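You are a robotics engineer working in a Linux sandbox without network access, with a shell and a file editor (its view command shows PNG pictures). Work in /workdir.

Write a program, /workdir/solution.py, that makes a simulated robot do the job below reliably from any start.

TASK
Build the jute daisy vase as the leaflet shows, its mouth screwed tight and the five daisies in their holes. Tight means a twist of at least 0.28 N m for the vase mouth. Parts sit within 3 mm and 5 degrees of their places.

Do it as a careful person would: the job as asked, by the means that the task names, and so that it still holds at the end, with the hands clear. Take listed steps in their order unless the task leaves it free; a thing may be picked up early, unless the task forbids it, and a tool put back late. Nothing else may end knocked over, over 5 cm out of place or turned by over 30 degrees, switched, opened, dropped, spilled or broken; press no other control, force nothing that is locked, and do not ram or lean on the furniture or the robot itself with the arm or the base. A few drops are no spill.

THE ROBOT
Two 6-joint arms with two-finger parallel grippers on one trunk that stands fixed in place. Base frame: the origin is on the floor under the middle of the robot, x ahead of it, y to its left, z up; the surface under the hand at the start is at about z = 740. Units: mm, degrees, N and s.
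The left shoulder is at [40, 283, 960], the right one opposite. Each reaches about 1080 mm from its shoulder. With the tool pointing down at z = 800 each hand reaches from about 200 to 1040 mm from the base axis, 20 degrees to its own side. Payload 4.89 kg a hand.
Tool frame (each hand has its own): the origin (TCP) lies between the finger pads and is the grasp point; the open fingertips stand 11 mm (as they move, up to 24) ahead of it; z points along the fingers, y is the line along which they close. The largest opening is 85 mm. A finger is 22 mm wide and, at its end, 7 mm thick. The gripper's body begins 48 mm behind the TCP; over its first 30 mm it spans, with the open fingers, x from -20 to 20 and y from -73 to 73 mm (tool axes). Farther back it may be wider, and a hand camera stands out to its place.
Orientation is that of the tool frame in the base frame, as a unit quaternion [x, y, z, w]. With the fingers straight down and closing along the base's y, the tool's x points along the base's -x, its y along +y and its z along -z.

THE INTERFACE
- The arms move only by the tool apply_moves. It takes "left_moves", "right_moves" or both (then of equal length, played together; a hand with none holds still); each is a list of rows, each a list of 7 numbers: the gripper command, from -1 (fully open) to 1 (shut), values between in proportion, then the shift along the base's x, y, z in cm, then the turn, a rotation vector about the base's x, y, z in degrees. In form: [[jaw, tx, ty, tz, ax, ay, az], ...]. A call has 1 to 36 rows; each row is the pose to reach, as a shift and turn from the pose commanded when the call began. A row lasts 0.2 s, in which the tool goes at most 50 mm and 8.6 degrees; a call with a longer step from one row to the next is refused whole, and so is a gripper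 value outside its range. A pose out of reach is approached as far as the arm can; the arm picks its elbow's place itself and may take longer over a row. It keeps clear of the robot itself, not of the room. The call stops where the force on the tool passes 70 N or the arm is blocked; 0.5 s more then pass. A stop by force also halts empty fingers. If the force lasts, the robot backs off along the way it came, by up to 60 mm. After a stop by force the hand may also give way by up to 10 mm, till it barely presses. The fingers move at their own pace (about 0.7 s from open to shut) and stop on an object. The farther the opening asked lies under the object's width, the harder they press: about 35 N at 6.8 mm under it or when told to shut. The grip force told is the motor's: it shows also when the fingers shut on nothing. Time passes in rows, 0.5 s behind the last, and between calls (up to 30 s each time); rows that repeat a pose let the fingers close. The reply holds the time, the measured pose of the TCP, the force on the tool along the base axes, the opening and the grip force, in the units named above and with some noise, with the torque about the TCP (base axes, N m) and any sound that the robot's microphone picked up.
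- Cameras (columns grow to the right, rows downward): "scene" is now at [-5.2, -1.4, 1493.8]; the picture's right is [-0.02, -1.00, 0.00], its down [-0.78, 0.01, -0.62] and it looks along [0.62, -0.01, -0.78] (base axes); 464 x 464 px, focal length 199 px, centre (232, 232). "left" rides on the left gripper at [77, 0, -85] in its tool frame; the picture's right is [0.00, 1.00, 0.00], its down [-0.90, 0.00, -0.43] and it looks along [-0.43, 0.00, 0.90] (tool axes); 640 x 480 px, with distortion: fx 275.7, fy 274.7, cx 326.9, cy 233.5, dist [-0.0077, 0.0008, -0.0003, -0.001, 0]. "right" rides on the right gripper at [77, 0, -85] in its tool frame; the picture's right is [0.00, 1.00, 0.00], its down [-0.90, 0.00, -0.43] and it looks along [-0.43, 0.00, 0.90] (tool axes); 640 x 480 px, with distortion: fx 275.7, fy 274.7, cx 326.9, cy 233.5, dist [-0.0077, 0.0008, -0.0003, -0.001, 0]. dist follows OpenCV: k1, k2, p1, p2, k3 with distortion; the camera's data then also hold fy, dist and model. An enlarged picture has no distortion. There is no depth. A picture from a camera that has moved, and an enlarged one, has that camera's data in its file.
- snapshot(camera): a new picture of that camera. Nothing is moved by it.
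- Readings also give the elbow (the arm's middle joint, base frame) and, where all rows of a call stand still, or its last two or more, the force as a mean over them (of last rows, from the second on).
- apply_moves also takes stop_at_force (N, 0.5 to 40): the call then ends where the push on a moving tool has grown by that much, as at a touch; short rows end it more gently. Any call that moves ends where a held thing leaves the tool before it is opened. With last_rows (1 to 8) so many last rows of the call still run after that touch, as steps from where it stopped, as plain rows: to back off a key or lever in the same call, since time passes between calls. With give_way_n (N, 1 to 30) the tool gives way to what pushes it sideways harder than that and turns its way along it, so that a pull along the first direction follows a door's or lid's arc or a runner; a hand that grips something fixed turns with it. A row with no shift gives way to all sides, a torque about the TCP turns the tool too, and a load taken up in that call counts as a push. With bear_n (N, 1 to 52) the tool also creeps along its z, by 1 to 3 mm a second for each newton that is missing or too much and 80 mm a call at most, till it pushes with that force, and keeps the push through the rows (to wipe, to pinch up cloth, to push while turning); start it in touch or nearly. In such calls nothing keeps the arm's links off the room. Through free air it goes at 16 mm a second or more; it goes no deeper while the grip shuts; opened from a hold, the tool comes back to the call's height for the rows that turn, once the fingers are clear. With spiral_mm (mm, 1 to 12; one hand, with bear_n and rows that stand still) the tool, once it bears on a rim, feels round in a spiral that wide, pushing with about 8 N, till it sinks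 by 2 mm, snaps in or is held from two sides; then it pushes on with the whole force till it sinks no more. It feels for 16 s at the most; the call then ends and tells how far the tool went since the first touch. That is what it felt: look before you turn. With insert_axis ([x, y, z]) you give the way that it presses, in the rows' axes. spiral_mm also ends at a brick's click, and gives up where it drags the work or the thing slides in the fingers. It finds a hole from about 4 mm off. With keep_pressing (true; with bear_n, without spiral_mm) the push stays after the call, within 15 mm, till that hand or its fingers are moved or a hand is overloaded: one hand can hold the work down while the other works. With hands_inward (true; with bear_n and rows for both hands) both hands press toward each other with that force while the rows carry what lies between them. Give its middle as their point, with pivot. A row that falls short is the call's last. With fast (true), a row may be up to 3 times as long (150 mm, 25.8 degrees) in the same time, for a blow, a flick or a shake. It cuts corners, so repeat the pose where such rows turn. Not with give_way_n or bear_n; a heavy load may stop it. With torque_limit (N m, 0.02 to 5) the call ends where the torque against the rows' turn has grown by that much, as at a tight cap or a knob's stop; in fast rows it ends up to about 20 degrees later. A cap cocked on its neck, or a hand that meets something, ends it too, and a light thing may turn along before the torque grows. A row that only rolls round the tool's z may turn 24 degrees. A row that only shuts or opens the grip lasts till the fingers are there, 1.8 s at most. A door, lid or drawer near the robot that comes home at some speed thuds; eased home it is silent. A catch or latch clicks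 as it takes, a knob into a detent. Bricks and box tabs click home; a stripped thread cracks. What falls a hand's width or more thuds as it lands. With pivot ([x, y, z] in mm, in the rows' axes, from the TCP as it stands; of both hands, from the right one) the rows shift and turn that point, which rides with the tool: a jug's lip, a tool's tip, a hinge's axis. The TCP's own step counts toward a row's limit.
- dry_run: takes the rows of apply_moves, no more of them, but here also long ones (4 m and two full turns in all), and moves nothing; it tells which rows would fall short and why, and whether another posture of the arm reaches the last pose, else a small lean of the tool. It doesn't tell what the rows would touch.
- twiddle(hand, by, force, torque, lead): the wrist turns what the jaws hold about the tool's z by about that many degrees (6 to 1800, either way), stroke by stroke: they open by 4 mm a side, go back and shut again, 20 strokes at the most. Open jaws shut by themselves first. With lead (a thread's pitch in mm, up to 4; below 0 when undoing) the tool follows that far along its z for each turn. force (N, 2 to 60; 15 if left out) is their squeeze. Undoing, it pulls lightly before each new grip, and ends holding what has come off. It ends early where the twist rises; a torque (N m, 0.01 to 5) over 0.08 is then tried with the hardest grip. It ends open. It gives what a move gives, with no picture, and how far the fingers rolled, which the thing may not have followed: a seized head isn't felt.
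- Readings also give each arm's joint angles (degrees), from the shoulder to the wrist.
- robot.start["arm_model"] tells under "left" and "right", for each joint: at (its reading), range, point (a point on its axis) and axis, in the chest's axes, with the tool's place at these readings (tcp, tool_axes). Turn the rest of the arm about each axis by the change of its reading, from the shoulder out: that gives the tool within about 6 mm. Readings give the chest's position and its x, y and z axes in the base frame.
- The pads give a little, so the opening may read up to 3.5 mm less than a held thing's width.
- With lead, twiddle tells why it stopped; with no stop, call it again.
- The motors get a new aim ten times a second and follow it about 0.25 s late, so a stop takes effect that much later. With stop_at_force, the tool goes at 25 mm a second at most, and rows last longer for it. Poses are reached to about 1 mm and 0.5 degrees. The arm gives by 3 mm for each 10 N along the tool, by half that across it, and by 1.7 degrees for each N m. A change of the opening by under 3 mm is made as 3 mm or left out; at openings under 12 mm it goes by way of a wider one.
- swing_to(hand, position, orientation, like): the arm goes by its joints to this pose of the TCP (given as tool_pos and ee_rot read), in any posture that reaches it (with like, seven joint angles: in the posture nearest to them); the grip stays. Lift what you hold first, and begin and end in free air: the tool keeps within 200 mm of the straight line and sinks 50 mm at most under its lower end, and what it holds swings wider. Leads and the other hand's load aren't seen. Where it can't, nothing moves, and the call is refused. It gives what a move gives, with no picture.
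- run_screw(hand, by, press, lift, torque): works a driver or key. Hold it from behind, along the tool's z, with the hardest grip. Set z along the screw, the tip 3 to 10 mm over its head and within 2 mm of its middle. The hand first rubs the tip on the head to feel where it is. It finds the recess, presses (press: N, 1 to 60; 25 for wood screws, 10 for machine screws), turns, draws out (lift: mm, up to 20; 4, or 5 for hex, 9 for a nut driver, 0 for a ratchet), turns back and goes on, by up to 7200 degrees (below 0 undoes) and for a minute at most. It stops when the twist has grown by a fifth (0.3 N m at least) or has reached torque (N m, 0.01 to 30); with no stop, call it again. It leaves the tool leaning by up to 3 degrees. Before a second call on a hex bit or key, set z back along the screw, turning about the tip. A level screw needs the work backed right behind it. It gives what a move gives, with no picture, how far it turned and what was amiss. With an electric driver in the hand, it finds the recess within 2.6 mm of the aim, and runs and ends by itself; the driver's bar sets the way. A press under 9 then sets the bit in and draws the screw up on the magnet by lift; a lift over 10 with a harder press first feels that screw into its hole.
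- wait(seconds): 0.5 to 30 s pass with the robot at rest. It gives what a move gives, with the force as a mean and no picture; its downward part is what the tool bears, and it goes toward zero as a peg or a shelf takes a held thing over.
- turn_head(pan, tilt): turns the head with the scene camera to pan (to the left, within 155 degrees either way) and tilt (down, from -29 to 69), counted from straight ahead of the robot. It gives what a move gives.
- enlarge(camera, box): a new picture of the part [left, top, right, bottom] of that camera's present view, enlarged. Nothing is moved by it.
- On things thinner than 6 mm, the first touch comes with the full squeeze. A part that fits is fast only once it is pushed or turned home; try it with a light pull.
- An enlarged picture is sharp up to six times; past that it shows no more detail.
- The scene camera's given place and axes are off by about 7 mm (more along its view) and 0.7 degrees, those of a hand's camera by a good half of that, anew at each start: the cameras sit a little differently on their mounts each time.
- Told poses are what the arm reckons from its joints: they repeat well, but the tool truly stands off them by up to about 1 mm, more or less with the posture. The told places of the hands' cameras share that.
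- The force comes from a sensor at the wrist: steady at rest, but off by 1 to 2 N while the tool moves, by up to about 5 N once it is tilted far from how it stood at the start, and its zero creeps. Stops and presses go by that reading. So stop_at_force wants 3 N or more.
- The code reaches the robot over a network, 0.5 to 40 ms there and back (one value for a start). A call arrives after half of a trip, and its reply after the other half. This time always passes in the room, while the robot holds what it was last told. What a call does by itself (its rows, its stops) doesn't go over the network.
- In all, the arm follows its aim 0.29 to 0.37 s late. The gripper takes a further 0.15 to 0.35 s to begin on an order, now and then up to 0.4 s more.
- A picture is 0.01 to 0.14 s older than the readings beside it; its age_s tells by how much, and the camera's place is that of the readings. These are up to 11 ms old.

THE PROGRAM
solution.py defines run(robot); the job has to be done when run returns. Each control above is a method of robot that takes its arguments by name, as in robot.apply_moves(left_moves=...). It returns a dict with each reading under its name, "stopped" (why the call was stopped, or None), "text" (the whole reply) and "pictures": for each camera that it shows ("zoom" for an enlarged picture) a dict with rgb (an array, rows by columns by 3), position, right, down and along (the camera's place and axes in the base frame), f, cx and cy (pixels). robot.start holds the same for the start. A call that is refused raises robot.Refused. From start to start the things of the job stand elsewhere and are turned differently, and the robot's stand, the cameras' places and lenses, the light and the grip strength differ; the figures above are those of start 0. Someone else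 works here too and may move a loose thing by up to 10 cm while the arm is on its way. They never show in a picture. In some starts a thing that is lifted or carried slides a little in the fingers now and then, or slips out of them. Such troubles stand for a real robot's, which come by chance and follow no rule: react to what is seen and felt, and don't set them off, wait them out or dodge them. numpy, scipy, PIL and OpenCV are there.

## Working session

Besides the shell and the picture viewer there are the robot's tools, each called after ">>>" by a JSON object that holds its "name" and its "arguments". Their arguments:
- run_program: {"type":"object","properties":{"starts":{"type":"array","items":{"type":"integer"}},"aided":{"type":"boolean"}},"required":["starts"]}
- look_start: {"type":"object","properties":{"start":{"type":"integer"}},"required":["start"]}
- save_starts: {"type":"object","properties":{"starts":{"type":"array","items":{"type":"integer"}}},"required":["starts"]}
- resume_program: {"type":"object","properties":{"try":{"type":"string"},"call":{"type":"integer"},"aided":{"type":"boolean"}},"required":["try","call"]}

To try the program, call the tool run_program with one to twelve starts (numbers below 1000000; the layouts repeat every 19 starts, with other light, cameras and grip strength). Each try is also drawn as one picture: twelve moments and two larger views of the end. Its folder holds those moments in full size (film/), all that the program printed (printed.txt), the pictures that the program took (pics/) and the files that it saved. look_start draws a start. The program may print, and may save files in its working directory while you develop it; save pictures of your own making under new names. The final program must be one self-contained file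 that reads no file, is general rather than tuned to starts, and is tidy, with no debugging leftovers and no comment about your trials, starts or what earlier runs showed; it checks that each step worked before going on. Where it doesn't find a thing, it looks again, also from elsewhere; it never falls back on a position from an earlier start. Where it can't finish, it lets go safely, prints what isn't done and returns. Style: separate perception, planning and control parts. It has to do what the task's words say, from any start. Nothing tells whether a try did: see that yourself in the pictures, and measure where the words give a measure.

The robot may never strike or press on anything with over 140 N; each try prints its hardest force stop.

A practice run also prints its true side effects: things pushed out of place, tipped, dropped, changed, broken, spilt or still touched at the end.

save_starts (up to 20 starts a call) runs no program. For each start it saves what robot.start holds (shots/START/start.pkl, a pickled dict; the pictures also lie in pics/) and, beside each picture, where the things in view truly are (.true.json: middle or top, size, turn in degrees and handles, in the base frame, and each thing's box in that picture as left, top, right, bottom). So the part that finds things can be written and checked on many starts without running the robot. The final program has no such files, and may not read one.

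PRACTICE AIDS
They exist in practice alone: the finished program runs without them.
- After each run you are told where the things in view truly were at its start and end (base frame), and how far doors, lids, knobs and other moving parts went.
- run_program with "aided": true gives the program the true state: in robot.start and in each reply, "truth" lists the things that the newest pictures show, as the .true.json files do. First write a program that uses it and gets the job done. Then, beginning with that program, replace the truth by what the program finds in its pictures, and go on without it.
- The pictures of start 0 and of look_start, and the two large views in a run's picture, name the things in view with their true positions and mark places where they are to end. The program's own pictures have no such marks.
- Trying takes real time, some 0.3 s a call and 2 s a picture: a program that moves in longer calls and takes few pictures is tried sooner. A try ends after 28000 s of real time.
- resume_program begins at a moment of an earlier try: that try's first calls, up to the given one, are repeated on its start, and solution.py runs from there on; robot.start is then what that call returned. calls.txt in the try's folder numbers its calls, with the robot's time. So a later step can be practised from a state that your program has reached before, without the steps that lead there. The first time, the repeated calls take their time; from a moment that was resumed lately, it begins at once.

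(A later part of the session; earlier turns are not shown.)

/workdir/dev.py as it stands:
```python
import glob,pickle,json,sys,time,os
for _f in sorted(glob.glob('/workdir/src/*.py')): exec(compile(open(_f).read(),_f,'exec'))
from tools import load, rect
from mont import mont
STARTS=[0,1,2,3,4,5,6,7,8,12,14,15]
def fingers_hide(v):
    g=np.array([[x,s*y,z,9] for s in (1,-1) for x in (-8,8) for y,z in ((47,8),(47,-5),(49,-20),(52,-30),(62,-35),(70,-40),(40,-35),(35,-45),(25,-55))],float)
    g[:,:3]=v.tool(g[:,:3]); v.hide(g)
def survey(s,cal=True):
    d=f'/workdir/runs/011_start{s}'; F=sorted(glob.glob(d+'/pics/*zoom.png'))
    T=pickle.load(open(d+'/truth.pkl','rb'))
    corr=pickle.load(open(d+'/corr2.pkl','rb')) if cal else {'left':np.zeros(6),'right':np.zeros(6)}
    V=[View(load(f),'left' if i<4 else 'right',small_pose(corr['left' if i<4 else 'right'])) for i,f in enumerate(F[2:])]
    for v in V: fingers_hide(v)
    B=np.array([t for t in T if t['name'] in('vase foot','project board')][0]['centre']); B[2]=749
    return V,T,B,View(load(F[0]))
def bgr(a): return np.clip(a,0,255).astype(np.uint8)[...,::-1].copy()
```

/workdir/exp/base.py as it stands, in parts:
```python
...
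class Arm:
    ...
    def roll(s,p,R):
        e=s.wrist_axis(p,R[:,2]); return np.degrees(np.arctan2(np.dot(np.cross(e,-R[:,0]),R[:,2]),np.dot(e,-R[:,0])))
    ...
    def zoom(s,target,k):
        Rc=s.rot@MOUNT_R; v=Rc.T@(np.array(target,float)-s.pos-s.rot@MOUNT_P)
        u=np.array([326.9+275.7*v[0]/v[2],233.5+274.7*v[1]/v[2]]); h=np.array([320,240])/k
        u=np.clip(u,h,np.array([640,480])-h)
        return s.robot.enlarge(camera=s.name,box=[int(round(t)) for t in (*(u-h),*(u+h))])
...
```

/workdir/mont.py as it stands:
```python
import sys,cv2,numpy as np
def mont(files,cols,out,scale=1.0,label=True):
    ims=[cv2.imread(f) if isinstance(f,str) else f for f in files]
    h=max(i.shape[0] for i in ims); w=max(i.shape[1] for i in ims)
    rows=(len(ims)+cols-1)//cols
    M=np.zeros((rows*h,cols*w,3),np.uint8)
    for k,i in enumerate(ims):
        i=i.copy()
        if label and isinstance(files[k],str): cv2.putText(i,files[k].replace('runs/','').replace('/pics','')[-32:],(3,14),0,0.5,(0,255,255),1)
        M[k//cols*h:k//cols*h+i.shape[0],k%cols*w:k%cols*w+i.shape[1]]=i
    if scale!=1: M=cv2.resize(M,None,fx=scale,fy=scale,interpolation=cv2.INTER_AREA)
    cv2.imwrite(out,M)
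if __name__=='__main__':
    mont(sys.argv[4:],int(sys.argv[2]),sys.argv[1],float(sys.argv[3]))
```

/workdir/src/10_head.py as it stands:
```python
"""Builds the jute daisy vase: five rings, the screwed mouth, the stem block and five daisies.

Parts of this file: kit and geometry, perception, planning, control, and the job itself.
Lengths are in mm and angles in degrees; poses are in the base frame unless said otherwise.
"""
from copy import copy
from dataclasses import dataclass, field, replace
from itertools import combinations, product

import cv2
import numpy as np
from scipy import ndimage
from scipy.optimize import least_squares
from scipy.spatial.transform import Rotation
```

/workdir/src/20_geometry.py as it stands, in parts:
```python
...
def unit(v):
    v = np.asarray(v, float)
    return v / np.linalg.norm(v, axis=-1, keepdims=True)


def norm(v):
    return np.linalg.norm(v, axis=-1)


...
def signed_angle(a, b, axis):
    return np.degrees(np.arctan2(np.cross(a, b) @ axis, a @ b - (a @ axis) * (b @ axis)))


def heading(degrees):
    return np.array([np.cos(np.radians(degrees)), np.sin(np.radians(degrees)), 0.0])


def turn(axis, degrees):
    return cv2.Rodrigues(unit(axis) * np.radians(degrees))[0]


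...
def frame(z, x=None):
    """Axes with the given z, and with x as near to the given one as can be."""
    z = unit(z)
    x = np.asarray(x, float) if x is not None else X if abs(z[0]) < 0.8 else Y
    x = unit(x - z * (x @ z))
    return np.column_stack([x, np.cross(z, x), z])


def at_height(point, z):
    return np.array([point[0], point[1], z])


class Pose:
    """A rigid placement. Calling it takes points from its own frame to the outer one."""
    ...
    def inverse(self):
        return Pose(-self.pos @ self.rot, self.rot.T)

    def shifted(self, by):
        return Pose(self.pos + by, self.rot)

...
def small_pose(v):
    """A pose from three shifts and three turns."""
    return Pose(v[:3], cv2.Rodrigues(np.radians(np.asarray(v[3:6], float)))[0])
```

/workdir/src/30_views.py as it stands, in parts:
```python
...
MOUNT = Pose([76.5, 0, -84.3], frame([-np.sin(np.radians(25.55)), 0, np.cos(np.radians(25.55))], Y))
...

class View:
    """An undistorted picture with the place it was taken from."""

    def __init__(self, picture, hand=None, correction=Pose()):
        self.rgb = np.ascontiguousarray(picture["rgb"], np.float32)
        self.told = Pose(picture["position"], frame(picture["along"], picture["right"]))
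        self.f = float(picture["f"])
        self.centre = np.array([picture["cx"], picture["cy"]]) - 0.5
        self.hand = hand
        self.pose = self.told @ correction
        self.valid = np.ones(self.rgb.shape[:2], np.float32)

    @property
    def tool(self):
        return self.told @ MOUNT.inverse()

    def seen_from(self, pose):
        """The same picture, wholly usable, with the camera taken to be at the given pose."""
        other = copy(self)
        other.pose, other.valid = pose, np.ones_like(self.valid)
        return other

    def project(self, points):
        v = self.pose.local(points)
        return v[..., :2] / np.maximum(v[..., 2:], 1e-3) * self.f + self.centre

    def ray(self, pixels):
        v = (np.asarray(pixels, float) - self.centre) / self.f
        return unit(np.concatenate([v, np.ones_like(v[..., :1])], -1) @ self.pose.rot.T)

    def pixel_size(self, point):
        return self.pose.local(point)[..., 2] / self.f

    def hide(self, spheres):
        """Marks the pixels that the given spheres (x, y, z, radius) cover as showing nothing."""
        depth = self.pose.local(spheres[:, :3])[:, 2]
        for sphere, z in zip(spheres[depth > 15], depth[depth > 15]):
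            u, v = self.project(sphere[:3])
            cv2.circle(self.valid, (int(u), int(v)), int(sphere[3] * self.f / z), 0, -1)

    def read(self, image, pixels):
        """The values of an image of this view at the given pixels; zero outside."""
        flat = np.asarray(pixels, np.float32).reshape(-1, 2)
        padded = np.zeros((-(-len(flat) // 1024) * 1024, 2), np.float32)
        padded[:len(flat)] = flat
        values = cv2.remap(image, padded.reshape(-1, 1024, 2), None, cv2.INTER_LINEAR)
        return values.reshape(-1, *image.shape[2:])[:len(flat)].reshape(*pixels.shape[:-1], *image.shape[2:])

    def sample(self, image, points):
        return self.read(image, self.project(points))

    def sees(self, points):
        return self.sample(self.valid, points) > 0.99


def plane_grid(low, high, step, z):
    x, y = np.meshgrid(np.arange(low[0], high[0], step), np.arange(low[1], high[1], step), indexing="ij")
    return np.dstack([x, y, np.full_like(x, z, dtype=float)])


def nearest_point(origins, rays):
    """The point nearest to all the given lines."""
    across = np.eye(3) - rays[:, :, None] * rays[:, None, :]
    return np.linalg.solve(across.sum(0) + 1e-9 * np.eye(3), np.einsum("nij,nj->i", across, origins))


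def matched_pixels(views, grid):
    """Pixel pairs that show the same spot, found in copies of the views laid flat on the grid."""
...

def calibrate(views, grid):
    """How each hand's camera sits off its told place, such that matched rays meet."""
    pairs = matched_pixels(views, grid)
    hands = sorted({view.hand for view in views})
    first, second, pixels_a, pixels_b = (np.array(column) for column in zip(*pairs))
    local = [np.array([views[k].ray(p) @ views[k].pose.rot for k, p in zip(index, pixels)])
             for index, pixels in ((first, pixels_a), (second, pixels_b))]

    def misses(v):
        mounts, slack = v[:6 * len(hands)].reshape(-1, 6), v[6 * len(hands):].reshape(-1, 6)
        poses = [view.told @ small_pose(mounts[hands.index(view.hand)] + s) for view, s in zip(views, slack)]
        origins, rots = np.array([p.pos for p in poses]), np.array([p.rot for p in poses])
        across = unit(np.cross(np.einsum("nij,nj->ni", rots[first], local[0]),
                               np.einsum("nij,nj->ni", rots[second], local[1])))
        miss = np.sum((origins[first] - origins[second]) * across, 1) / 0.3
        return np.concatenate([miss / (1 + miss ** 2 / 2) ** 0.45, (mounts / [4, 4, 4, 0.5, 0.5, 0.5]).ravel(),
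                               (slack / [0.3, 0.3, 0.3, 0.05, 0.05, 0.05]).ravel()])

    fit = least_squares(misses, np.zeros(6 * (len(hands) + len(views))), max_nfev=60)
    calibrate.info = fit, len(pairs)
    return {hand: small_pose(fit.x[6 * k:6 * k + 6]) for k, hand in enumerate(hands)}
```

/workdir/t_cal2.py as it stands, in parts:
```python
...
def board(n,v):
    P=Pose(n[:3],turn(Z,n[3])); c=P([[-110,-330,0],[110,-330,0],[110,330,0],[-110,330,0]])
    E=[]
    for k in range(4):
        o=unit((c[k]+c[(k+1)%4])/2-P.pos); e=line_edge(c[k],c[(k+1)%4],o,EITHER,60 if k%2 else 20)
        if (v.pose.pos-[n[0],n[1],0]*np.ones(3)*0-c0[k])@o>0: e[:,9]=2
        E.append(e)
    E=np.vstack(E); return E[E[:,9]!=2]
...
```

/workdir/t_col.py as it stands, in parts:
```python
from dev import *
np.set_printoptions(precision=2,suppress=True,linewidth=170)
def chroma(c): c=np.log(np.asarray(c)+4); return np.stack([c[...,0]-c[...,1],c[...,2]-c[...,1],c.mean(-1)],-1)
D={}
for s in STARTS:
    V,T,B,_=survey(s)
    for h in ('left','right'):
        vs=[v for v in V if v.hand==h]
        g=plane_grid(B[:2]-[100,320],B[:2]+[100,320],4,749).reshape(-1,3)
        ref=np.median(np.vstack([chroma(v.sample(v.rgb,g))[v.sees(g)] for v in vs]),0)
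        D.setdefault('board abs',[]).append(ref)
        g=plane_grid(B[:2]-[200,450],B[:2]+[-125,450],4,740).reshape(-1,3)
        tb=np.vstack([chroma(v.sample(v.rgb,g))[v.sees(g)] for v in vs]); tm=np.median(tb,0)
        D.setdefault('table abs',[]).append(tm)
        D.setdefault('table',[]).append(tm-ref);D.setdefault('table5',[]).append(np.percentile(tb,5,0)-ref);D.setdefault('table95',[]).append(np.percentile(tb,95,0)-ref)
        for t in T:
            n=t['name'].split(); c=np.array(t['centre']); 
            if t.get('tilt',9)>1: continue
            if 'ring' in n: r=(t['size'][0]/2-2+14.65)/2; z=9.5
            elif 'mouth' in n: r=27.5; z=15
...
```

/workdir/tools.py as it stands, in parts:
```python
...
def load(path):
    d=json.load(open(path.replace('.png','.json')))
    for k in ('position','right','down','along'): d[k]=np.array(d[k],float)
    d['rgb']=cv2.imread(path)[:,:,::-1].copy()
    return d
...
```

View /workdir/m1.png

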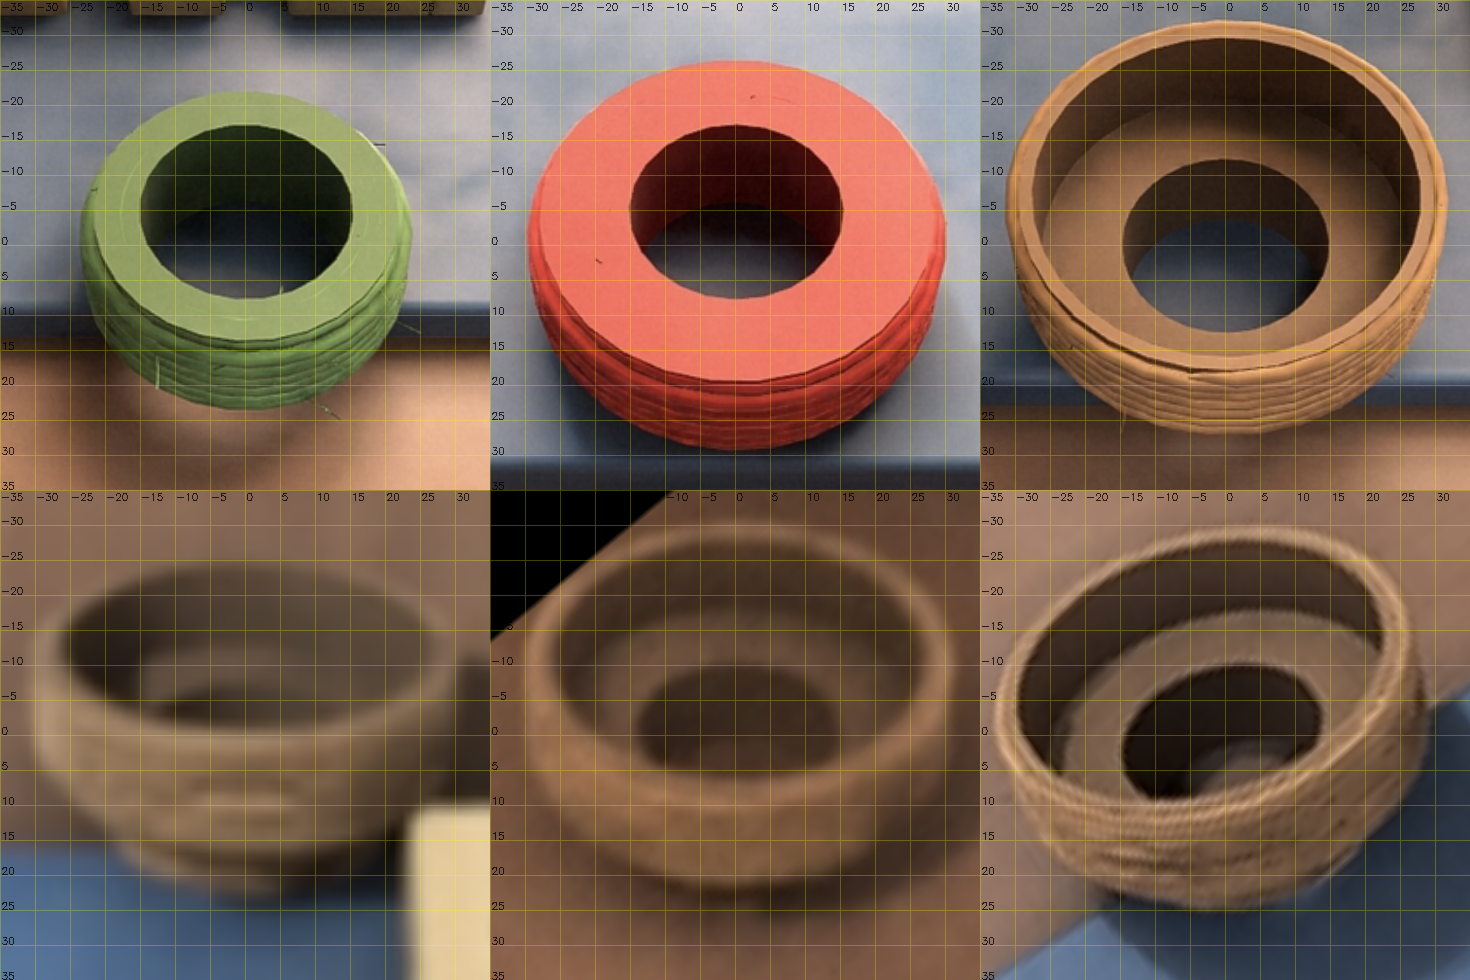

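```bash
cd /workdir && cat > src/22_kit.py <<'E'
@dataclass(frozen=True)
class Cylinder:
    """A cylinder along z, in the frame of the thing that it belongs to."""
    low: float
    high: float
    radius: float
    bevel: float = 0.0
    x: float = 0.0
    y: float = 0.0

    def distance(self, p):
        out = np.hypot(p[..., 0] - self.x, p[..., 1] - self.y) - self.radius
        return corner_distance(np.stack([out, np.maximum(self.low - p[..., 2], p[..., 2] - self.high)], -1))

    def surface(self, spacing=6.0):
        heights = np.linspace(self.low, self.high, int((self.high - self.low) / spacing) + 2)
        around = np.linspace(0, 360, max(4, int(2 * np.pi * self.radius / spacing)), endpoint=False)
        return np.array([self.radius * heading(a) + [self.x, self.y, z] for a in around for z in heights])


@dataclass(frozen=True)
class Box:
    """A box along the axes of the thing that it belongs to, between two corners."""
    low: tuple
    high: tuple

    def distance(self, p):
        return corner_distance(np.maximum(np.subtract(self.low, p), np.subtract(p, self.high)))

    def surface(self, spacing=np.inf):
        ticks = [np.linspace(a, b, int((b - a) / spacing) + 2) for a, b in zip(self.low, self.high)]
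        points = np.array(list(product(*ticks)))
        return points[self.distance(points) > -1e-6]


def corner_distance(beyond):
    return norm(np.maximum(beyond, 0)) + np.minimum(beyond.max(-1), 0)


# ======================================================================================
# The kit and the robot's hand
# ======================================================================================

TABLE_Z = 740.0
BOARD_Z = TABLE_Z + 9


@dataclass(frozen=True)
class Kind:
    """A kind of part. Its z points up once it is built in; the first body is the one to grip."""
    name: str
    shape: str
    tint: tuple          # log red/green, log blue/green and log brightness, against the board's
    bodies: tuple
    bores: tuple = ()

    @property
    def radius(self):
        return self.bodies[0].radius

    @property
    def top(self):
        return max(body.high for body in self.bodies)

    @property
    def bottom(self):
        return min(body.low for body in self.bodies)


def ring(name, diameter, tint):
    return Kind(f"{name} ring", "ring", tint, (Cylinder(-9.5, 9.5, diameter / 2, 2.3),), (Cylinder(-9.5, 9.5, 14.65),))


def daisy(name, diameter, length, tint):
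    return Kind(f"{name} daisy", "daisy", tint,
                (Cylinder(-4.5, 4.5, diameter / 2, 0.7), Cylinder(4.5 - length, -4.5, 2.3)))


HOLES = {"middle": (0, 0), "far": (19.2, 0), "near": (-19.2, 0), "left": (0, 19.2), "right": (0, -19.2)}
RINGS = (ring("green", 47, (-0.05, -0.56, 0.03)), ring("cream", 55, (0.23, -0.25, 0.60)),
         ring("red", 59, (0.98, -0.25, -0.13)), ring("beige", 52, (0.34, -0.39, 0.32)),
         ring("purple", 43, (0.32, 0.09, 0.24)))
MOUTH = Kind("vase mouth", "mouth", (0.41, -0.44, 0.04), (Cylinder(-3, 15, 29.8, 1.0), Cylinder(-15, -3, 20)),
             (Cylinder(1, 15, 26.05), Cylinder(-15, 1, 14.6)))
BLOCK = Kind("stem block", "block", (0.30, -0.45, 0.52), (Cylinder(-13, 13, 25.15),),
             tuple(Cylinder(-7, 13, 2.83, 0, *at) for at in HOLES.values()))
SHORT = daisy("short red", 29, 57, (0.98, -0.25, -0.25))
MIDDLING = daisy("middling white", 29, 79, (0.23, -0.25, 0.45))
TALL = daisy("tall pink", 42, 103, (0.62, -0.10, 0.20))
POST = Kind("post", "post", (0.17, -0.22, 0.74), (Cylinder(-15, -2.5, 13.5), Cylinder(-2.5, 0, 11)))
ROUND_KINDS = (*RINGS, MOUTH, BLOCK)
DAISY_COUNTS = {SHORT: 2, MIDDLING: 2, TALL: 1}

# The board's frame lies in the middle of its top, the leaflet's in the middle of its lower edge.
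BOARD = Box((-110, -330, -9), (110, 330, 0))
NEST = Box((-53, -53, 0), (53, 53, 16))
RACK = Box((43, -313, 0), (65, -87, 24))
RACK_HOLES = [(54, -200 + 48 * k) for k in range(-2, 3)]
POST_HEIGHT = 126.0
LEAFLET = Box((0, -210, 0), (100, 210, 282))
LEAFLET_LEAN = 20.0


@dataclass(eq=False)
class Part:
    kind: Kind
    pose: Pose
    score: float = 0.0

    def distance(self, points):
        local = self.pose.local(points)
        return np.min([body.distance(local) for body in self.kind.bodies], 0)


MAX_GAP = 85.0


def tip_ahead(gap):
    """How far the fingertips stand ahead of the TCP at this opening."""
    return np.sqrt(57.15 ** 2 - (gap / 2 - 4.9) ** 2) - 32.0


def finger_boxes(gap):
    """The two fingers in the tool frame, from their tips back."""
    y, z = gap / 2, tip_ahead(gap)
    steps = ((11, 7, 0, 6), (11, 13, 6, 28), (14, 22, 28, 40), (19, 32, 40, 62))
    return [Box((-x, min(s * y, s * (y + thick)), z - back), (x, max(s * y, s * (y + thick)), z - front))
            for x, thick, front, back in steps for s in (1, -1)]


HAND_BOXES = (Box((-20, -70, -90), (20, 70, -48)), Box((-37, -37, -160), (37, 37, -90)),
              Box((-54, -16, -122), (-31, 16, -80)), Box((64, -23, -116), (98, 23, -81)))


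E
cat > src/32_edges.py <<'E'
# ======================================================================================
# Perception: fitting outlines to the edges in pictures
# ======================================================================================

# How the colour changes outward across an edge.
EITHER = np.zeros(3)
BRIGHTER = np.ones(3) / 3
LESS_GREEN = np.array([0.5, -1, 0.5])


def edge(points, along, outward, change):
    """Rows of a point, the edge's direction there, the direction across it, and its change of colour."""
    points = np.asarray(points, float)
    return np.hstack([points, *(np.broadcast_to(v, points.shape) for v in (along, outward, change))])


def line_edge(start, end, outward, change, count=10):
    return edge(np.linspace(start, end, count), unit(np.subtract(end, start)), outward, change)


def circle_edge(cylinder, z, change=EITHER):
    count = int(np.clip(2.4 * cylinder.radius, 12, 56))
    t = np.linspace(0, 2 * np.pi, count, endpoint=False)[:, None]
    outward = np.cos(t) * X + np.sin(t) * Y
    points = (cylinder.radius - cylinder.bevel) * outward + [cylinder.x, cylinder.y, z]
    return edge(points, np.cos(t) * Y - np.sin(t) * X, outward, change)


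def side_edges(cylinder, eye, change):
    """The two straight lines of a cylinder's silhouette."""
    length, away = cylinder.high - cylinder.low, np.hypot(eye[0], eye[1])
    if away <= cylinder.radius or length < 4:
        return np.zeros((0, 12))
    facing, spread = np.degrees([np.arctan2(eye[1], eye[0]), np.arccos(cylinder.radius / away)])
    return np.vstack([line_edge(cylinder.radius * out + (cylinder.low + 3) * Z,
                                cylinder.radius * out + (cylinder.high - 3) * Z, out, change, int(length / 3))
                      for out in (heading(facing - spread), heading(facing + spread))])


def outline_of(kind, eye):
    """The edges of a part that show from a given place; both are in the part's frame."""
    rows = []
    for body in kind.bodies:
        if kind.shape == "daisy" and body is not kind.bodies[0]:
            across = unit(np.cross(Z, eye) + 1e-9)
            rows += [side_edges(body, eye, LESS_GREEN), edge([(body.low + 0.3) * Z] * 4, across, -Z, LESS_GREEN)]
        else:
            rows += [circle_edge(body, body.low), circle_edge(body, body.high), side_edges(body, eye, EITHER)]
    for bore in kind.bores:
        if kind.shape == "block":
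            rows.append(circle_edge(bore, bore.high, BRIGHTER))
        else:
            rows += [circle_edge(bore, bore.high), circle_edge(bore, bore.low)][:1 + (kind.shape == "ring")]
    rows = np.vstack(rows)
    sight = rows[:, None, :3] + unit(eye - rows[:, :3])[:, None] * np.geomspace(1.5, 110, 22)[:, None]
    inside = np.any([replace(body, radius=body.radius - body.bevel).distance(sight) < -0.1 for body in kind.bodies], 0)
    for bore in kind.bores:
        inside &= bore.distance(sight) > 0.1
    return rows[~inside.any(1)]


def find_edges(view, edges, reach):
    """For each outline point: the pixel of the best edge within reach, the edge's direction and its strength."""
    points, change = edges[:, :3], edges[:, None, 9:]
    pixels = view.project(points)
    tangents = unit(view.project(points + 0.1 * edges[:, 3:6]) - pixels + 1e-12)
    normals = tangents[:, ::-1] * [1, -1]
    normals *= np.where(np.sum(normals * (view.project(points + 0.1 * edges[:, 6:9]) - pixels), 1) < 0, -1, 1)[:, None]
    span = float(np.clip(reach / np.median(view.pixel_size(points)), 2, 60))
    steps = np.arange(-np.ceil(span) - 4, np.ceil(span) + 4.1, 0.5)
    lines = pixels[:, None] + normals[:, None] * steps[:, None]
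    profile = view.read(view.rgb, lines + np.array([-1.3, 0, 1.3])[:, None, None, None] * tangents[:, None]).mean(0)
    slope = 2 * ndimage.gaussian_filter1d(profile, 2.2, axis=1, order=1)
    response = np.where(change.any(2), np.sum(slope * change, 2), np.sqrt(np.mean(slope ** 2, 2)))
    level = ndimage.uniform_filter1d(profile.mean(2), 13, axis=1) + 25
    peak = (response[:, 1:-1] >= response[:, :-2]) & (response[:, 1:-1] > response[:, 2:])
    merit = np.sqrt(np.maximum(response / level, 0))[:, 1:-1] * peak * np.exp(-(steps[1:-1] / span) ** 2)
    merit[:, np.abs(steps[1:-1]) > span] = 0
    rows, best = np.arange(len(points)), merit.argmax(1) + 1
    before, at, after = (response[rows, best + k] for k in (-1, 0, 1))
    offset = steps[best] + np.clip(0.25 * (after - before) / np.maximum(2 * at - before - after, 1e-6), -0.5, 0.5)
    visible = np.min([view.read(view.valid, pixels + k * normals) for k in (-3, 3)], 0) > 0.99
    strength = np.where(merit.max(1) > 0, at / level[rows, best], 0)
    return pixels + normals * offset[:, None], tangents, np.where(visible, strength, np.nan)


def fit_pose(views, outline, start, spread, reaches, axes=None):
    """Moves a thing till outline(eye) lies on edges in all views.

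    spread tells how far it may be off in three shifts and three turns about the given axes, else its own.
    Returns the pose and the share of the visible outline that has found an edge close by.
    """
    axes = start.rot if axes is None else axes
    pose, drift, support = start, np.zeros(6), 0.0
    scale_of = np.array(spread) * [1, 1, 1, *np.radians([1, 1, 1])]
    for reach in reaches:
        rows = []
        for view in views:
            edges = outline(pose.local(view.pose.pos))
            edges = np.hstack([pose(edges[:, :3]), edges[:, 3:6] @ pose.rot.T, edges[:, 6:9] @ pose.rot.T, edges[:, 9:]])
            found, tangents, strength = find_edges(view, edges, reach)
            across = unit(np.cross(view.ray(found), view.ray(found + tangents)))
            points = edges[:, :3]
            rows.append(np.column_stack([across @ axes, np.cross(points - pose.pos, across) @ axes,
                                         np.sum(across * (points - view.pose.pos), 1), view.pixel_size(points), strength]))
        rows = np.vstack(rows)
        total, rows = len(rows), rows[np.isfinite(rows[:, 8])]
        slopes, miss, size = rows[:, :6] * scale_of, rows[:, 6], rows[:, 7]
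        trust, scale = np.clip(rows[:, 8] / 0.016 - 0.5, 0, 1), np.maximum(0.25 * reach, 0.7 * size)
        step = np.zeros(6)
        for _ in range(5):
            weight = trust / (1 + ((miss + slopes @ step) / scale) ** 2) ** 1.5 / scale ** 2
            step = -np.linalg.solve(slopes.T @ (slopes * weight[:, None]) + np.eye(6), slopes.T @ (miss * weight) + drift)
        drift, move = drift + step, step * scale_of
        pose = Pose(pose.pos + axes @ move[:3], cv2.Rodrigues(axes @ move[3:])[0] @ pose.rot)
        close = np.abs(miss + slopes @ step) < np.maximum(0.45, 0.9 * size)
        support = np.sum(trust * close) / max(len(rows), 0.3 * total)
    return pose, support


def fit_part(views, kind, start, spread, reaches, axes=None):
    pose, support = fit_pose(views, partial(outline_of, kind), start, spread, reaches, axes)
    return Part(kind, pose, support)


def refine_by_fingers(views, correction):
    """Improves a camera's place with the outline of the open finger pads in its own pictures."""
    camera = MOUNT @ correction
    half, ahead = MAX_GAP / 2 + 0.1, tip_ahead(MAX_GAP)
    pads = np.vstack([part for s in (1, -1) for part in (
        line_edge([-11, s * half, -18], [-11, s * half, ahead - 6], -X, BRIGHTER),
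        line_edge([-6, s * half, ahead], [5, s * half, ahead], Z, BRIGHTER),
        line_edge([9.7, s * (half + 0.7), ahead - 1.5], [9.7, s * (half + 5), ahead - 1.5], Z, BRIGHTER))])
    bare = [view.seen_from(camera) for view in views]
    seen, support = fit_pose(bare, lambda eye: pads, Pose(), [0.3, 0.3, 3, 0, 0, 0], (4, 2, 1, 0.6))
    return MOUNT.inverse() @ camera.shifted(-seen.pos) if support > 0.4 else correction


E
python3 - <<'E'
import re
p='/workdir/src/10_head.py'; s=open(p).read(); s=s.replace("from itertools","from functools import lru_cache, partial\nfrom itertools"); open(p,'w').write(s)
p='/workdir/src/30_views.py'; s=open(p).read()
a=s.index('    def hide('); b=s.index('    def read(')
s=s[:a]+'''    def hide(self, points):
        """Marks the pixels that the hull of the given points covers as showing nothing."""
        points = points[self.pose.local(points)[:, 2] > 10]
        if len(points) > 2:
            cv2.fillConvexPoly(self.valid, cv2.convexHull(np.round(self.project(points)).astype(np.int32)), 0)

    def hide_hand(self, tool, gap):
        for box in finger_boxes(gap) + [HAND_BOXES[0]]:
            self.hide(tool(box.surface()))

'''+s[b:]
s=s.replace("    calibrate.info = fit, len(pairs)\n","")
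open(p,'w').write(s)
p='/workdir/dev.py'; s=open(p).read()
a=s.index('def fingers_hide'); b=s.index('def survey')
s=s[:a]+s[b:]; s=s.replace("fingers_hide(v)","v.hide_hand(v.tool,85)")
s+='''
np.set_printoptions(precision=2,suppress=True,linewidth=170)
def overlay(v,parts,centre=None,half=45,size=400):
    c=parts[0].pose.pos if centre is None else centre
    u=v.project(c); k=size/2/(half/v.pixel_size(c)); M=np.array([[k,0,size/2-k*u[0]],[0,k,size/2-k*u[1]]])
    im=cv2.warpAffine(bgr(v.rgb*(0.6+0.4*v.valid[...,None])),M,(size,size),flags=cv2.INTER_CUBIC)
    for p in parts:
        e=outline_of(p.kind,p.pose.local(v.pose.pos))
        for q in v.project(p.pose(e[:,:3]))*k+M[:,2]: cv2.circle(im,(int(q[0]*16),int(q[1]*16)),18,(0,255,255),-1,cv2.LINE_AA,4)
    return im
def grid(ims,cols,name='m1.png'):
    ims=list(ims)+[ims[0]*0]*(-len(ims)%cols)
    cv2.imwrite(name,np.vstack([np.hstack(ims[i:i+cols]) for i in range(0,len(ims),cols)]))
def kind_of(name):
    w=name.split()[0]
    if 'ring' in name: return [k for k in RINGS if k.name.startswith(w)][0]
    return {'five-hole':BLOCK,'short':SHORT,'middling':MIDDLING,'tall':TALL}.get(w, MOUTH if 'mouth' in name else None)
'''
open(p,'w').write(s)
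E
cat > t_fit.py <<'E'
from dev import *
F=sorted(glob.glob('runs/005_start0/pics/*zoom.png'))
c=pickle.load(open(f'runs/011_start0/corr2.pkl','rb'))
V=[View(load(f),h,small_pose(c[h])) for f,h in zip(F,['left']*8+['right']*6)]
for v in V: v.hide_hand(v.tool,85)
d=unit([0.05,-1,0.17]); ims=[]
for k,P,vs in ((RINGS[0],Pose([570,66,758]),V[:2]),(RINGS[2],Pose([595,287,758]),V[2:4]),(POST,Pose([675,55,875]),V[4:6]),(MOUTH,Pose([579,-42,764]),V[6:8]),(BLOCK,Pose([570,-192,762],turn(Z,16)),V[8:10]),(MIDDLING,Pose(np.array([697,-205,758])+35*d,frame(d)),V[10:12])):
    t=time.time(); p=fit_part(vs,k,P,[3,3,3,5,5,5],(4,3,2,1,0.7,0.5)); print(k.name,p.pose.pos,p.pose.axis,round(p.score,2),round(time.time()-t,3))
    ims+=[overlay(v,[p],p.pose((k.top+k.bottom)/2*Z),size=380) for v in vs]
grid(ims,4)
E
python3 t_fit.py
```

```text
green ring [570.38  65.96 758.01] [0. 0. 1.] 0.96 0.109
red ring [595.62 287.23 757.84] [0.01 0.   1.  ] 0.96 0.081
post [675.39  54.97 874.72] [ 0.05 -0.03  1.  ] 0.65 0.031
vase mouth [579.4  -42.01 763.71] [-0.  0.  1.] 0.94 0.073
stem block [ 570.67 -191.2   762.14] [-0. -0.  1.] 0.99 0.064
middling white daisy [ 700.2  -238.09  764.66] [ 0.08 -0.98  0.18] 0.75 0.033
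```

View /workdir/m1.png

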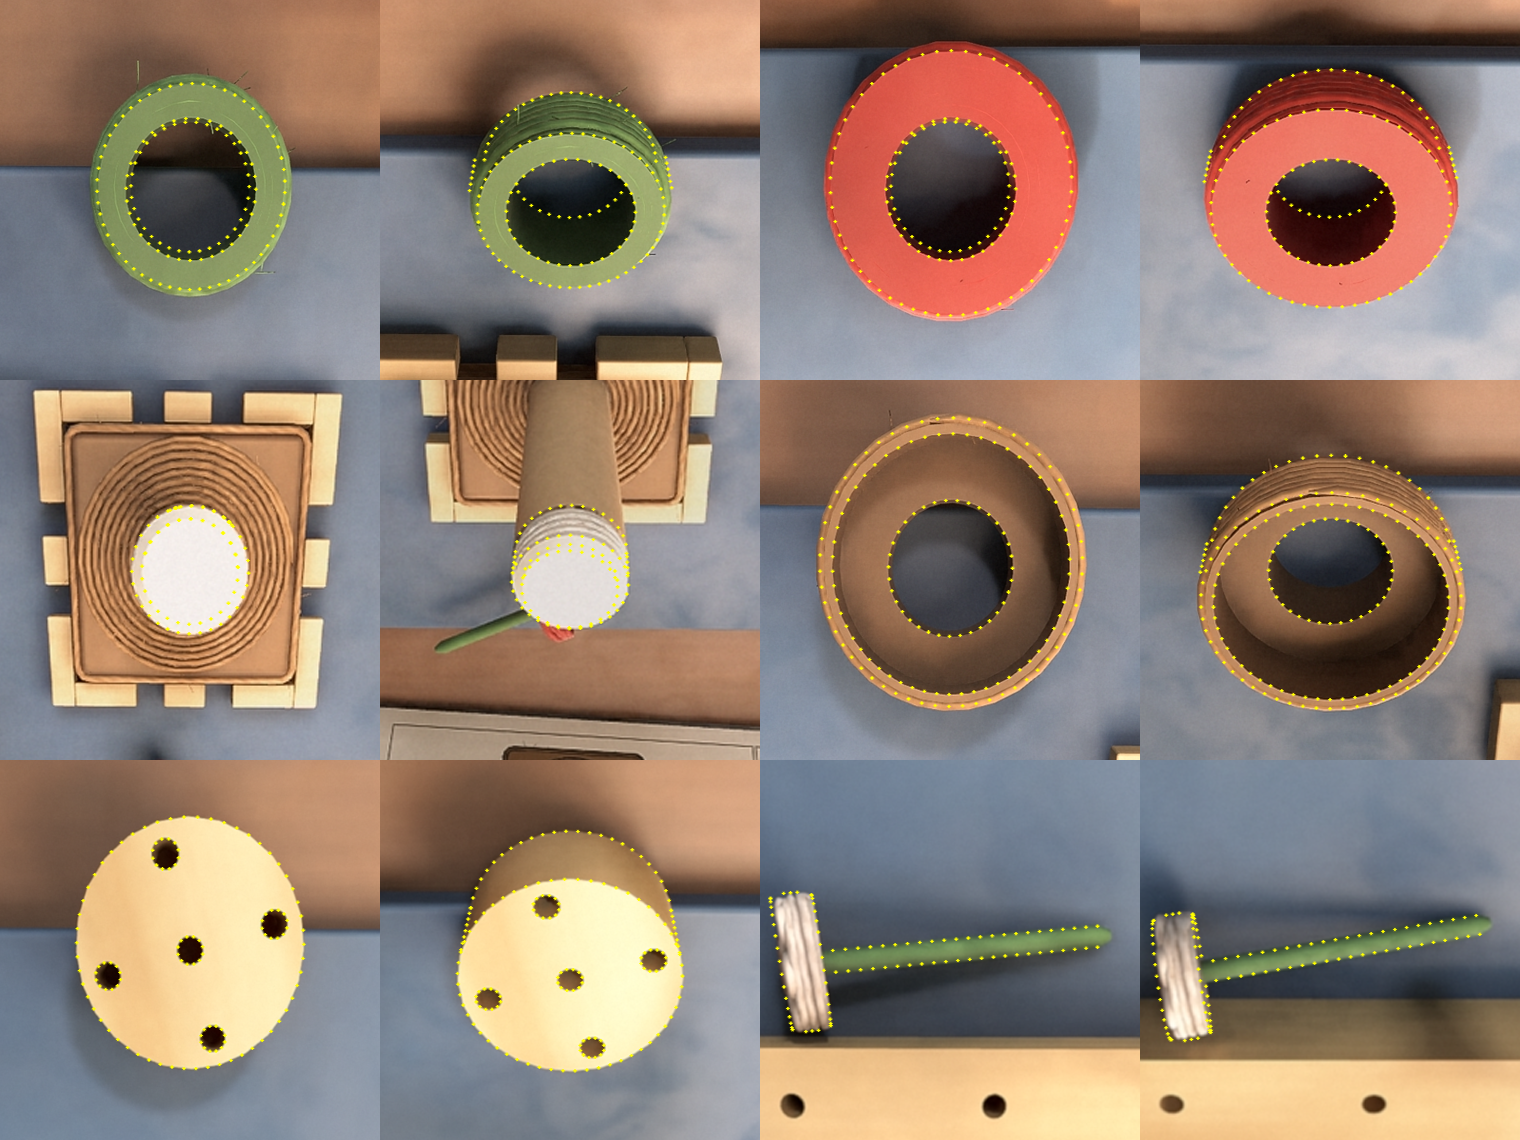

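```bash
cd /workdir && sed -i 's/edge(\[(body.low + 0.3) \* Z\] \* 4/edge([body.low * Z] * 4/' src/32_edges.py && python3 - <<'E'
p='/workdir/src/30_views.py'; s=open(p).read()
s=s.replace('''    def __init__(self, picture, hand=None, correction=Pose()):''','''    def __init__(self, picture, camera):''')
s=s.replace('''        self.hand = hand
        self.pose = self.told @ correction
        self.valid = np.ones(self.rgb.shape[:2], np.float32)

    @property
    def tool(self):
        return self.told @ MOUNT.inverse()

    def seen_from(self, pose):
        """The same picture, wholly usable, with the camera taken to be at the given pose."""
        other = copy(self)
        other.pose, other.valid = pose, np.ones_like(self.valid)
        return other
''','''        self.camera = camera
        self.pose = self.told @ camera.correction
        self.valid = np.ones(self.rgb.shape[:2], np.float32)

    def seen_from(self, pose):
        """The same picture, with the camera taken to be at the given pose."""
        other = copy(self)
        other.pose, other.valid = pose, self.valid.copy()
        return other
''')
s=s.replace('''class View:''','''@dataclass(eq=False)
class Camera:
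    """What is known of a camera: how it sits off its told place, and how it shows the board's blue."""
    name: str
    correction: Pose = Pose()
    blue: np.ndarray = None

    def tint(self, rgb):
        level = np.log(rgb + 4) - self.blue
        return np.stack([level[..., 0] - level[..., 1], level[..., 2] - level[..., 1], level.mean(-1)], -1)


class View:''')
s=s.replace('''    def hide_hand(self, tool, gap):
        for box in''','''    def hide_hand(self, gap):
        tool = self.told @ MOUNT.inverse()
        for box in''')
s=s.replace('''def plane_grid(low, high, step, z):
    x, y = np.meshgrid(np.arange(low[0], high[0], step), np.arange(low[1], high[1], step), indexing="ij")
    return np.dstack([x, y, np.full_like(x, z, dtype=float)])


def nearest_point(origins, rays):
    """The point nearest to all the given lines."""
    across = np.eye(3) - rays[:, :, None] * rays[:, None, :]
    return np.linalg.solve(across.sum(0) + 1e-9 * np.eye(3), np.einsum("nij,nj->i", across, origins))
''','''def plane_grid(centre, reach, step):
    x, y = np.meshgrid(*(np.arange(-r, r + step / 2, step) for r in reach), indexing="ij")
    return np.dstack([x, y, np.zeros_like(x)]) + centre


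def seen_mean(views, images, points, least=1):
    """The mean of the images at the given points, over the views that show them."""
    seen = [view.sees(points) for view in views]
    total = sum(view.sample(image, points) * shows for view, image, shows in zip(views, images, seen))
    return total / np.maximum(np.sum(seen, 0), least)
''')
a=s.index('def calibrate')
s=s[:a]+'''def calibrate(views, grid):
    """Finds how each hand's camera sits off its told place, such that matched rays meet."""
    cameras = list(dict.fromkeys(view.camera for view in views))
    first, second, pixels_a, pixels_b = (np.array(column) for column in zip(*matched_pixels(views, grid)))
    local = [np.array([views[k].ray(p) @ views[k].pose.rot for k, p in zip(index, pixels)])
             for index, pixels in ((first, pixels_a), (second, pixels_b))]

    def misses(v):
        mounts, slack = v[:6 * len(cameras)].reshape(-1, 6), v[6 * len(cameras):].reshape(-1, 6)
        poses = [view.told @ small_pose(mounts[cameras.index(view.camera)] + s) for view, s in zip(views, slack)]
        origins, rots = np.array([p.pos for p in poses]), np.array([p.rot for p in poses])
        across = unit(np.cross(np.einsum("nij,nj->ni", rots[first], local[0]),
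                               np.einsum("nij,nj->ni", rots[second], local[1])))
        miss = np.sum((origins[first] - origins[second]) * across, 1) / 0.3
        return np.concatenate([miss / (1 + miss ** 2 / 2) ** 0.45, (mounts / [4, 4, 4, 0.5, 0.5, 0.5]).ravel(),
                               (slack / [0.3, 0.3, 0.3, 0.05, 0.05, 0.05]).ravel()])

    fit = least_squares(misses, np.zeros(6 * (len(cameras) + len(views))), max_nfev=60)
    for camera, mount in zip(cameras, fit.x.reshape(-1, 6)):
        camera.correction = small_pose(mount)


'''
open(p,'w').write(s)
p='/workdir/src/32_edges.py'; s=open(p).read()
a=s.index('def refine_by_fingers')
s=s[:a]+'''def refine_by_fingers(camera, views):
    """Improves a hand camera's place with the outline of the open finger pads in its own pictures."""
    half, ahead = MAX_GAP / 2 + 0.1, tip_ahead(MAX_GAP)
    pads = np.vstack([part for s in (1, -1) for part in (
        line_edge([-11, s * half, -18], [-11, s * half, ahead - 6], -X, BRIGHTER),
        line_edge([-6, s * half, ahead], [5, s * half, ahead], Z, BRIGHTER),
        line_edge([9.7, s * (half + 0.7), ahead - 1.5], [9.7, s * (half + 5), ahead - 1.5], Z, BRIGHTER))])
    mount = MOUNT @ camera.correction
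    bare = [view.seen_from(mount) for view in views]
    for view in bare:
        view.valid[:] = 1
    seen, support = fit_pose(bare, lambda eye: pads, Pose(), [0.3, 0.3, 3, 0, 0, 0], (4, 2, 1, 0.6))
    if support > 0.4:
        camera.correction = MOUNT.inverse() @ mount.shifted(-seen.pos)


'''
open(p,'w').write(s)
p='/workdir/dev.py'; s=open(p).read()
a=s.index('    V=[View'); b=s.index('def bgr')
s=s[:a]+'''    C={h:Camera(h,small_pose(corr[h])) for h in corr}
    V=[View(load(f),C['left' if i<4 else 'right']) for i,f in enumerate(F[2:])]
    for v in V: v.hide_hand(85)
    B=np.array([t for t in T if t['name'] in('vase foot','project board')][0]['centre']); B[2]=749
    return V,T,B,View(load(F[0]),Camera('scene'))
'''+s[b:]
open(p,'w').write(s)
E
cat > src/34_fixtures.py <<'E'
# ======================================================================================
# Perception: the board, the vase's foot and the leaflet
# ======================================================================================

def blueness(view, low, high):
    smooth = cv2.GaussianBlur(view.rgb, (0, 0), 0.8) + 4
    return np.clip(np.log(smooth[..., 2] / smooth[..., 0]), low, high) / (high - low) - low / (high - low)


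def best_match(views, images, around, reach, yaws, patches, step):
    """The level pose near a point where weighted patches (box, weight) gather most of the images."""
    best, best_score = None, -np.inf
    span = np.max([np.abs([box.low, box.high]) for box, _ in patches], (0, 1))[:2]
    cells = plane_grid(np.zeros(3), np.ceil(span / step) * step, step)
    inside = [box.distance(cells) <= 0 for box, _ in patches]
    kernel = sum(mask * weight / mask.sum() for mask, (_, weight) in zip(inside, patches)).astype(np.float32)
    for yaw in yaws:
        points = Pose(around, turn(Z, yaw))(plane_grid(np.zeros(3), span + reach + step, step))
        scores = cv2.matchTemplate(seen_mean(views, images, points).astype(np.float32), kernel, cv2.TM_CCORR)
        row, col = np.unravel_index(np.argmax(scores), scores.shape)
        if scores[row, col] > best_score:
            best_score = scores[row, col]
            best = Pose(points[row + kernel.shape[0] // 2, col + kernel.shape[1] // 2], turn(Z, yaw))
    return best, best_score


def board_outline(eye):
    """The edges of the board's top that stand clear against the table."""
    corners = np.array([[x, y, 0] for x, y in ((-1, -1), (1, -1), (1, 1), (-1, 1))]) * BOARD.high
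    return np.vstack([line_edge(a, b, unit(a + b), np.array([0.5, 0, -0.5]), int(norm(b - a) / 11))
                      for a, b in zip(corners, np.roll(corners, 1, 0)) if (eye - a) @ (a + b) < 0])


def find_board(views, around, reach, yaws):
    grown = Box(np.subtract(BOARD.low, 25), np.add(BOARD.high, 25))
    pose, score = best_match(views, [blueness(view, -0.15, 0.25) for view in views], at_height(around, BOARD_Z),
                             reach, yaws, [(BOARD, 4.0), (grown, -4.0)], 4.0)
    return pose if score > 0.3 else None


def fit_board(views, start):
    return fit_pose(views, board_outline, start, [6, 6, 0, 0, 0, 2], (10, 6, 4, 2, 1.5))[0]


def measure_blue(camera, views, board):
    points = board(plane_grid(np.zeros(3), (100, 320), 5.0))
    colours = np.vstack([view.sample(view.rgb, points)[view.sees(points)] for view in views])
    camera.blue = np.median(np.log(colours + 4), 0)


def find_leaflet(views, board):
    """The leaflet's lower edge, where its white face begins behind the wood of the table."""
    half = LEAFLET.high[1]
    patches = [(Box((2, -half, -1), (12, half, 1)), 1.0), (Box((-14, -half, -1), (-2, half, 1)), -1.0),
               (Box((2, half + 5, -1), (12, half + 35, 1)), -0.15), (Box((2, -half - 35, -1), (12, -half - 5, 1)), -0.15)]
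    levels = [view.camera.blue[2] - view.camera.blue[0] for view in views]
    images = [blueness(view, level - 0.75, level - 0.5) for view, level in zip(views, levels)]
    pose, score = best_match(views, images, at_height(board([230, 0, 0]), TABLE_Z), (105, 260),
                             np.arange(-24, 25, 1.0), patches, 3.0)
    if score < 0.3:
        return None
    lower_edge = line_edge([0, -half + 10, 0], [0, half - 10, 0], X, np.array([0, 0, 1.0]), 40)
    return fit_pose(views, lambda eye: lower_edge, pose, [3, 0, 0, 0, 0, 1], (5, 3, 2))[0]


E
cat > t_fix.py <<'E'
from dev import *
W={}
for s in STARTS:
    V,T,B,S=survey(s); t0=time.time()
    b0=find_board([S],[700,0],(300,350),range(-20,21,5))
    b1=find_board(V,b0.pos,(40,40),np.arange(-6,7,2.)+signed_angle(X,b0.rot[:,0],Z)); b=fit_board(V,b1)
    for h in (V[0],V[4]): measure_blue(h.camera,[v for v in V if v.camera is h.camera],b)
    p=fit_part(V,POST,b.shifted(Z*POST_HEIGHT),[2,2,2,0,0,0],(4,3,2,1))
    L=find_leaflet(V,b); tl=[t for t in T if 'leaflet' in t['name']][0]
    yaw=lambda P:round(signed_angle(X,P.rot[:,0],Z),2)
    print(s,b0.pos-B,yaw(b0),b1.pos-B,b.pos-B,yaw(b),'post',p.pose.pos-B,round(p.score,2),'leaf',L.local(tl['centre']),yaw(L),tl['yaw']+90,round(time.time()-t0,1))
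    W[s]=(b,L,{v.camera.name:v.camera.blue for v in V})
pickle.dump({s:(b.pos,b.rot,L.pos,L.rot,c) for s,(b,L,c) in W.items()},open('fix.pkl','wb'))
E
python3 t_fix.py
```

```text
0 [-6.  0.  0.] 0.0 [-1.  1.  0.] [0.63 0.18 0.  ] 0.08 post [  1.07   0.5  125.89] 0.58 leaf [ 91.67  -0.15 133.  ] -4.06 -4.0 1.1
1 [-8. 16.  0.] 0.0 [1. 1. 0.] [-0.28  0.77  0.  ] 0.1 post [  0.09   0.72 125.91] 0.56 leaf [ 93.81  -3.89 133.  ] 2.43 2.0 1.2
2 [6. 8. 0.] 0.0 [-1.  1.  0.] [-0.03 -0.12  0.  ] 0.06 post [  0.23  -0.27 125.87] 0.56 leaf [ 93.36  -0.27 133.  ] -3.71 -4.0 1.2
3 [-8.  0.  0.] 0.0 [1. 1. 0.] [-0.11 -0.46  0.  ] 0.05 post [  0.66  -0.16 125.62] 0.54 leaf [ 93.14  -0.92 133.  ] -4.95 -5.0 1.1
4 [-8.  6.  0.] 0.0 [ 1. -1.  0.] [0.38 0.11 0.  ] 0.22 post [  0.26   0.09 125.83] 0.54 leaf [ 92.71  -0.49 133.  ] -4.9 -5.0 1.2
5 [22.  6.  0.] 0.0 [-1. -1.  0.] [ 0.18 -0.14  0.  ] -0.16 post [  0.85  -0.1  124.98] 0.61 leaf [ 93.76   2.34 133.  ] -4.52 -4.0 1.2
6 [-14.   0.   0.] 0.0 [-1.  1.  0.] [-0.5   0.33  0.  ] 0.25 post [  1.1    0.84 124.94] 0.61 leaf [ 93.21   0.03 133.  ] -7.4 -7.0 1.2
7 [12. -2.  0.] 0.0 [ 1. -1.  0.] [-0.76 -0.11  0.  ] -0.03 post [  0.19  -0.1  124.67] 0.55 leaf [ 93.72   1.22 133.  ] 6.26 6.0 1.2
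8 [-2.  2.  0.] 0.0 [-1. -1.  0.] [-0.18  1.58  0.  ] 0.07 post [ -0.09   0.24 125.87] 0.53 leaf [ 93.81   2.68 133.  ] 0.28 0.0 1.2
12 [0. 6. 0.] 0.0 [ 1. -1.  0.] [-0.62  0.54  0.  ] 0.02 post [  0.01   1.07 125.97] 0.57 leaf [ 94.65  -2.77 133.  ] 0.1 0.0 1.3
14 [4. 0. 0.] 0.0 [1. 1. 0.] [ 0.24 -0.62  0.  ] 0.19 post [  0.83  -0.72 125.63] 0.51 leaf [ 91.83   2.64 133.  ] -4.45 -5.0 1.1
15 [ -4. -20.   0.] 0.0 [-3.  1.  0.] [-0.95 -0.31  0.  ] 0.15 post [ -0.17   0.74 125.12] 0.61 leaf [ 94.84   0.59 133.  ] 3.94 4.0 1.2
```

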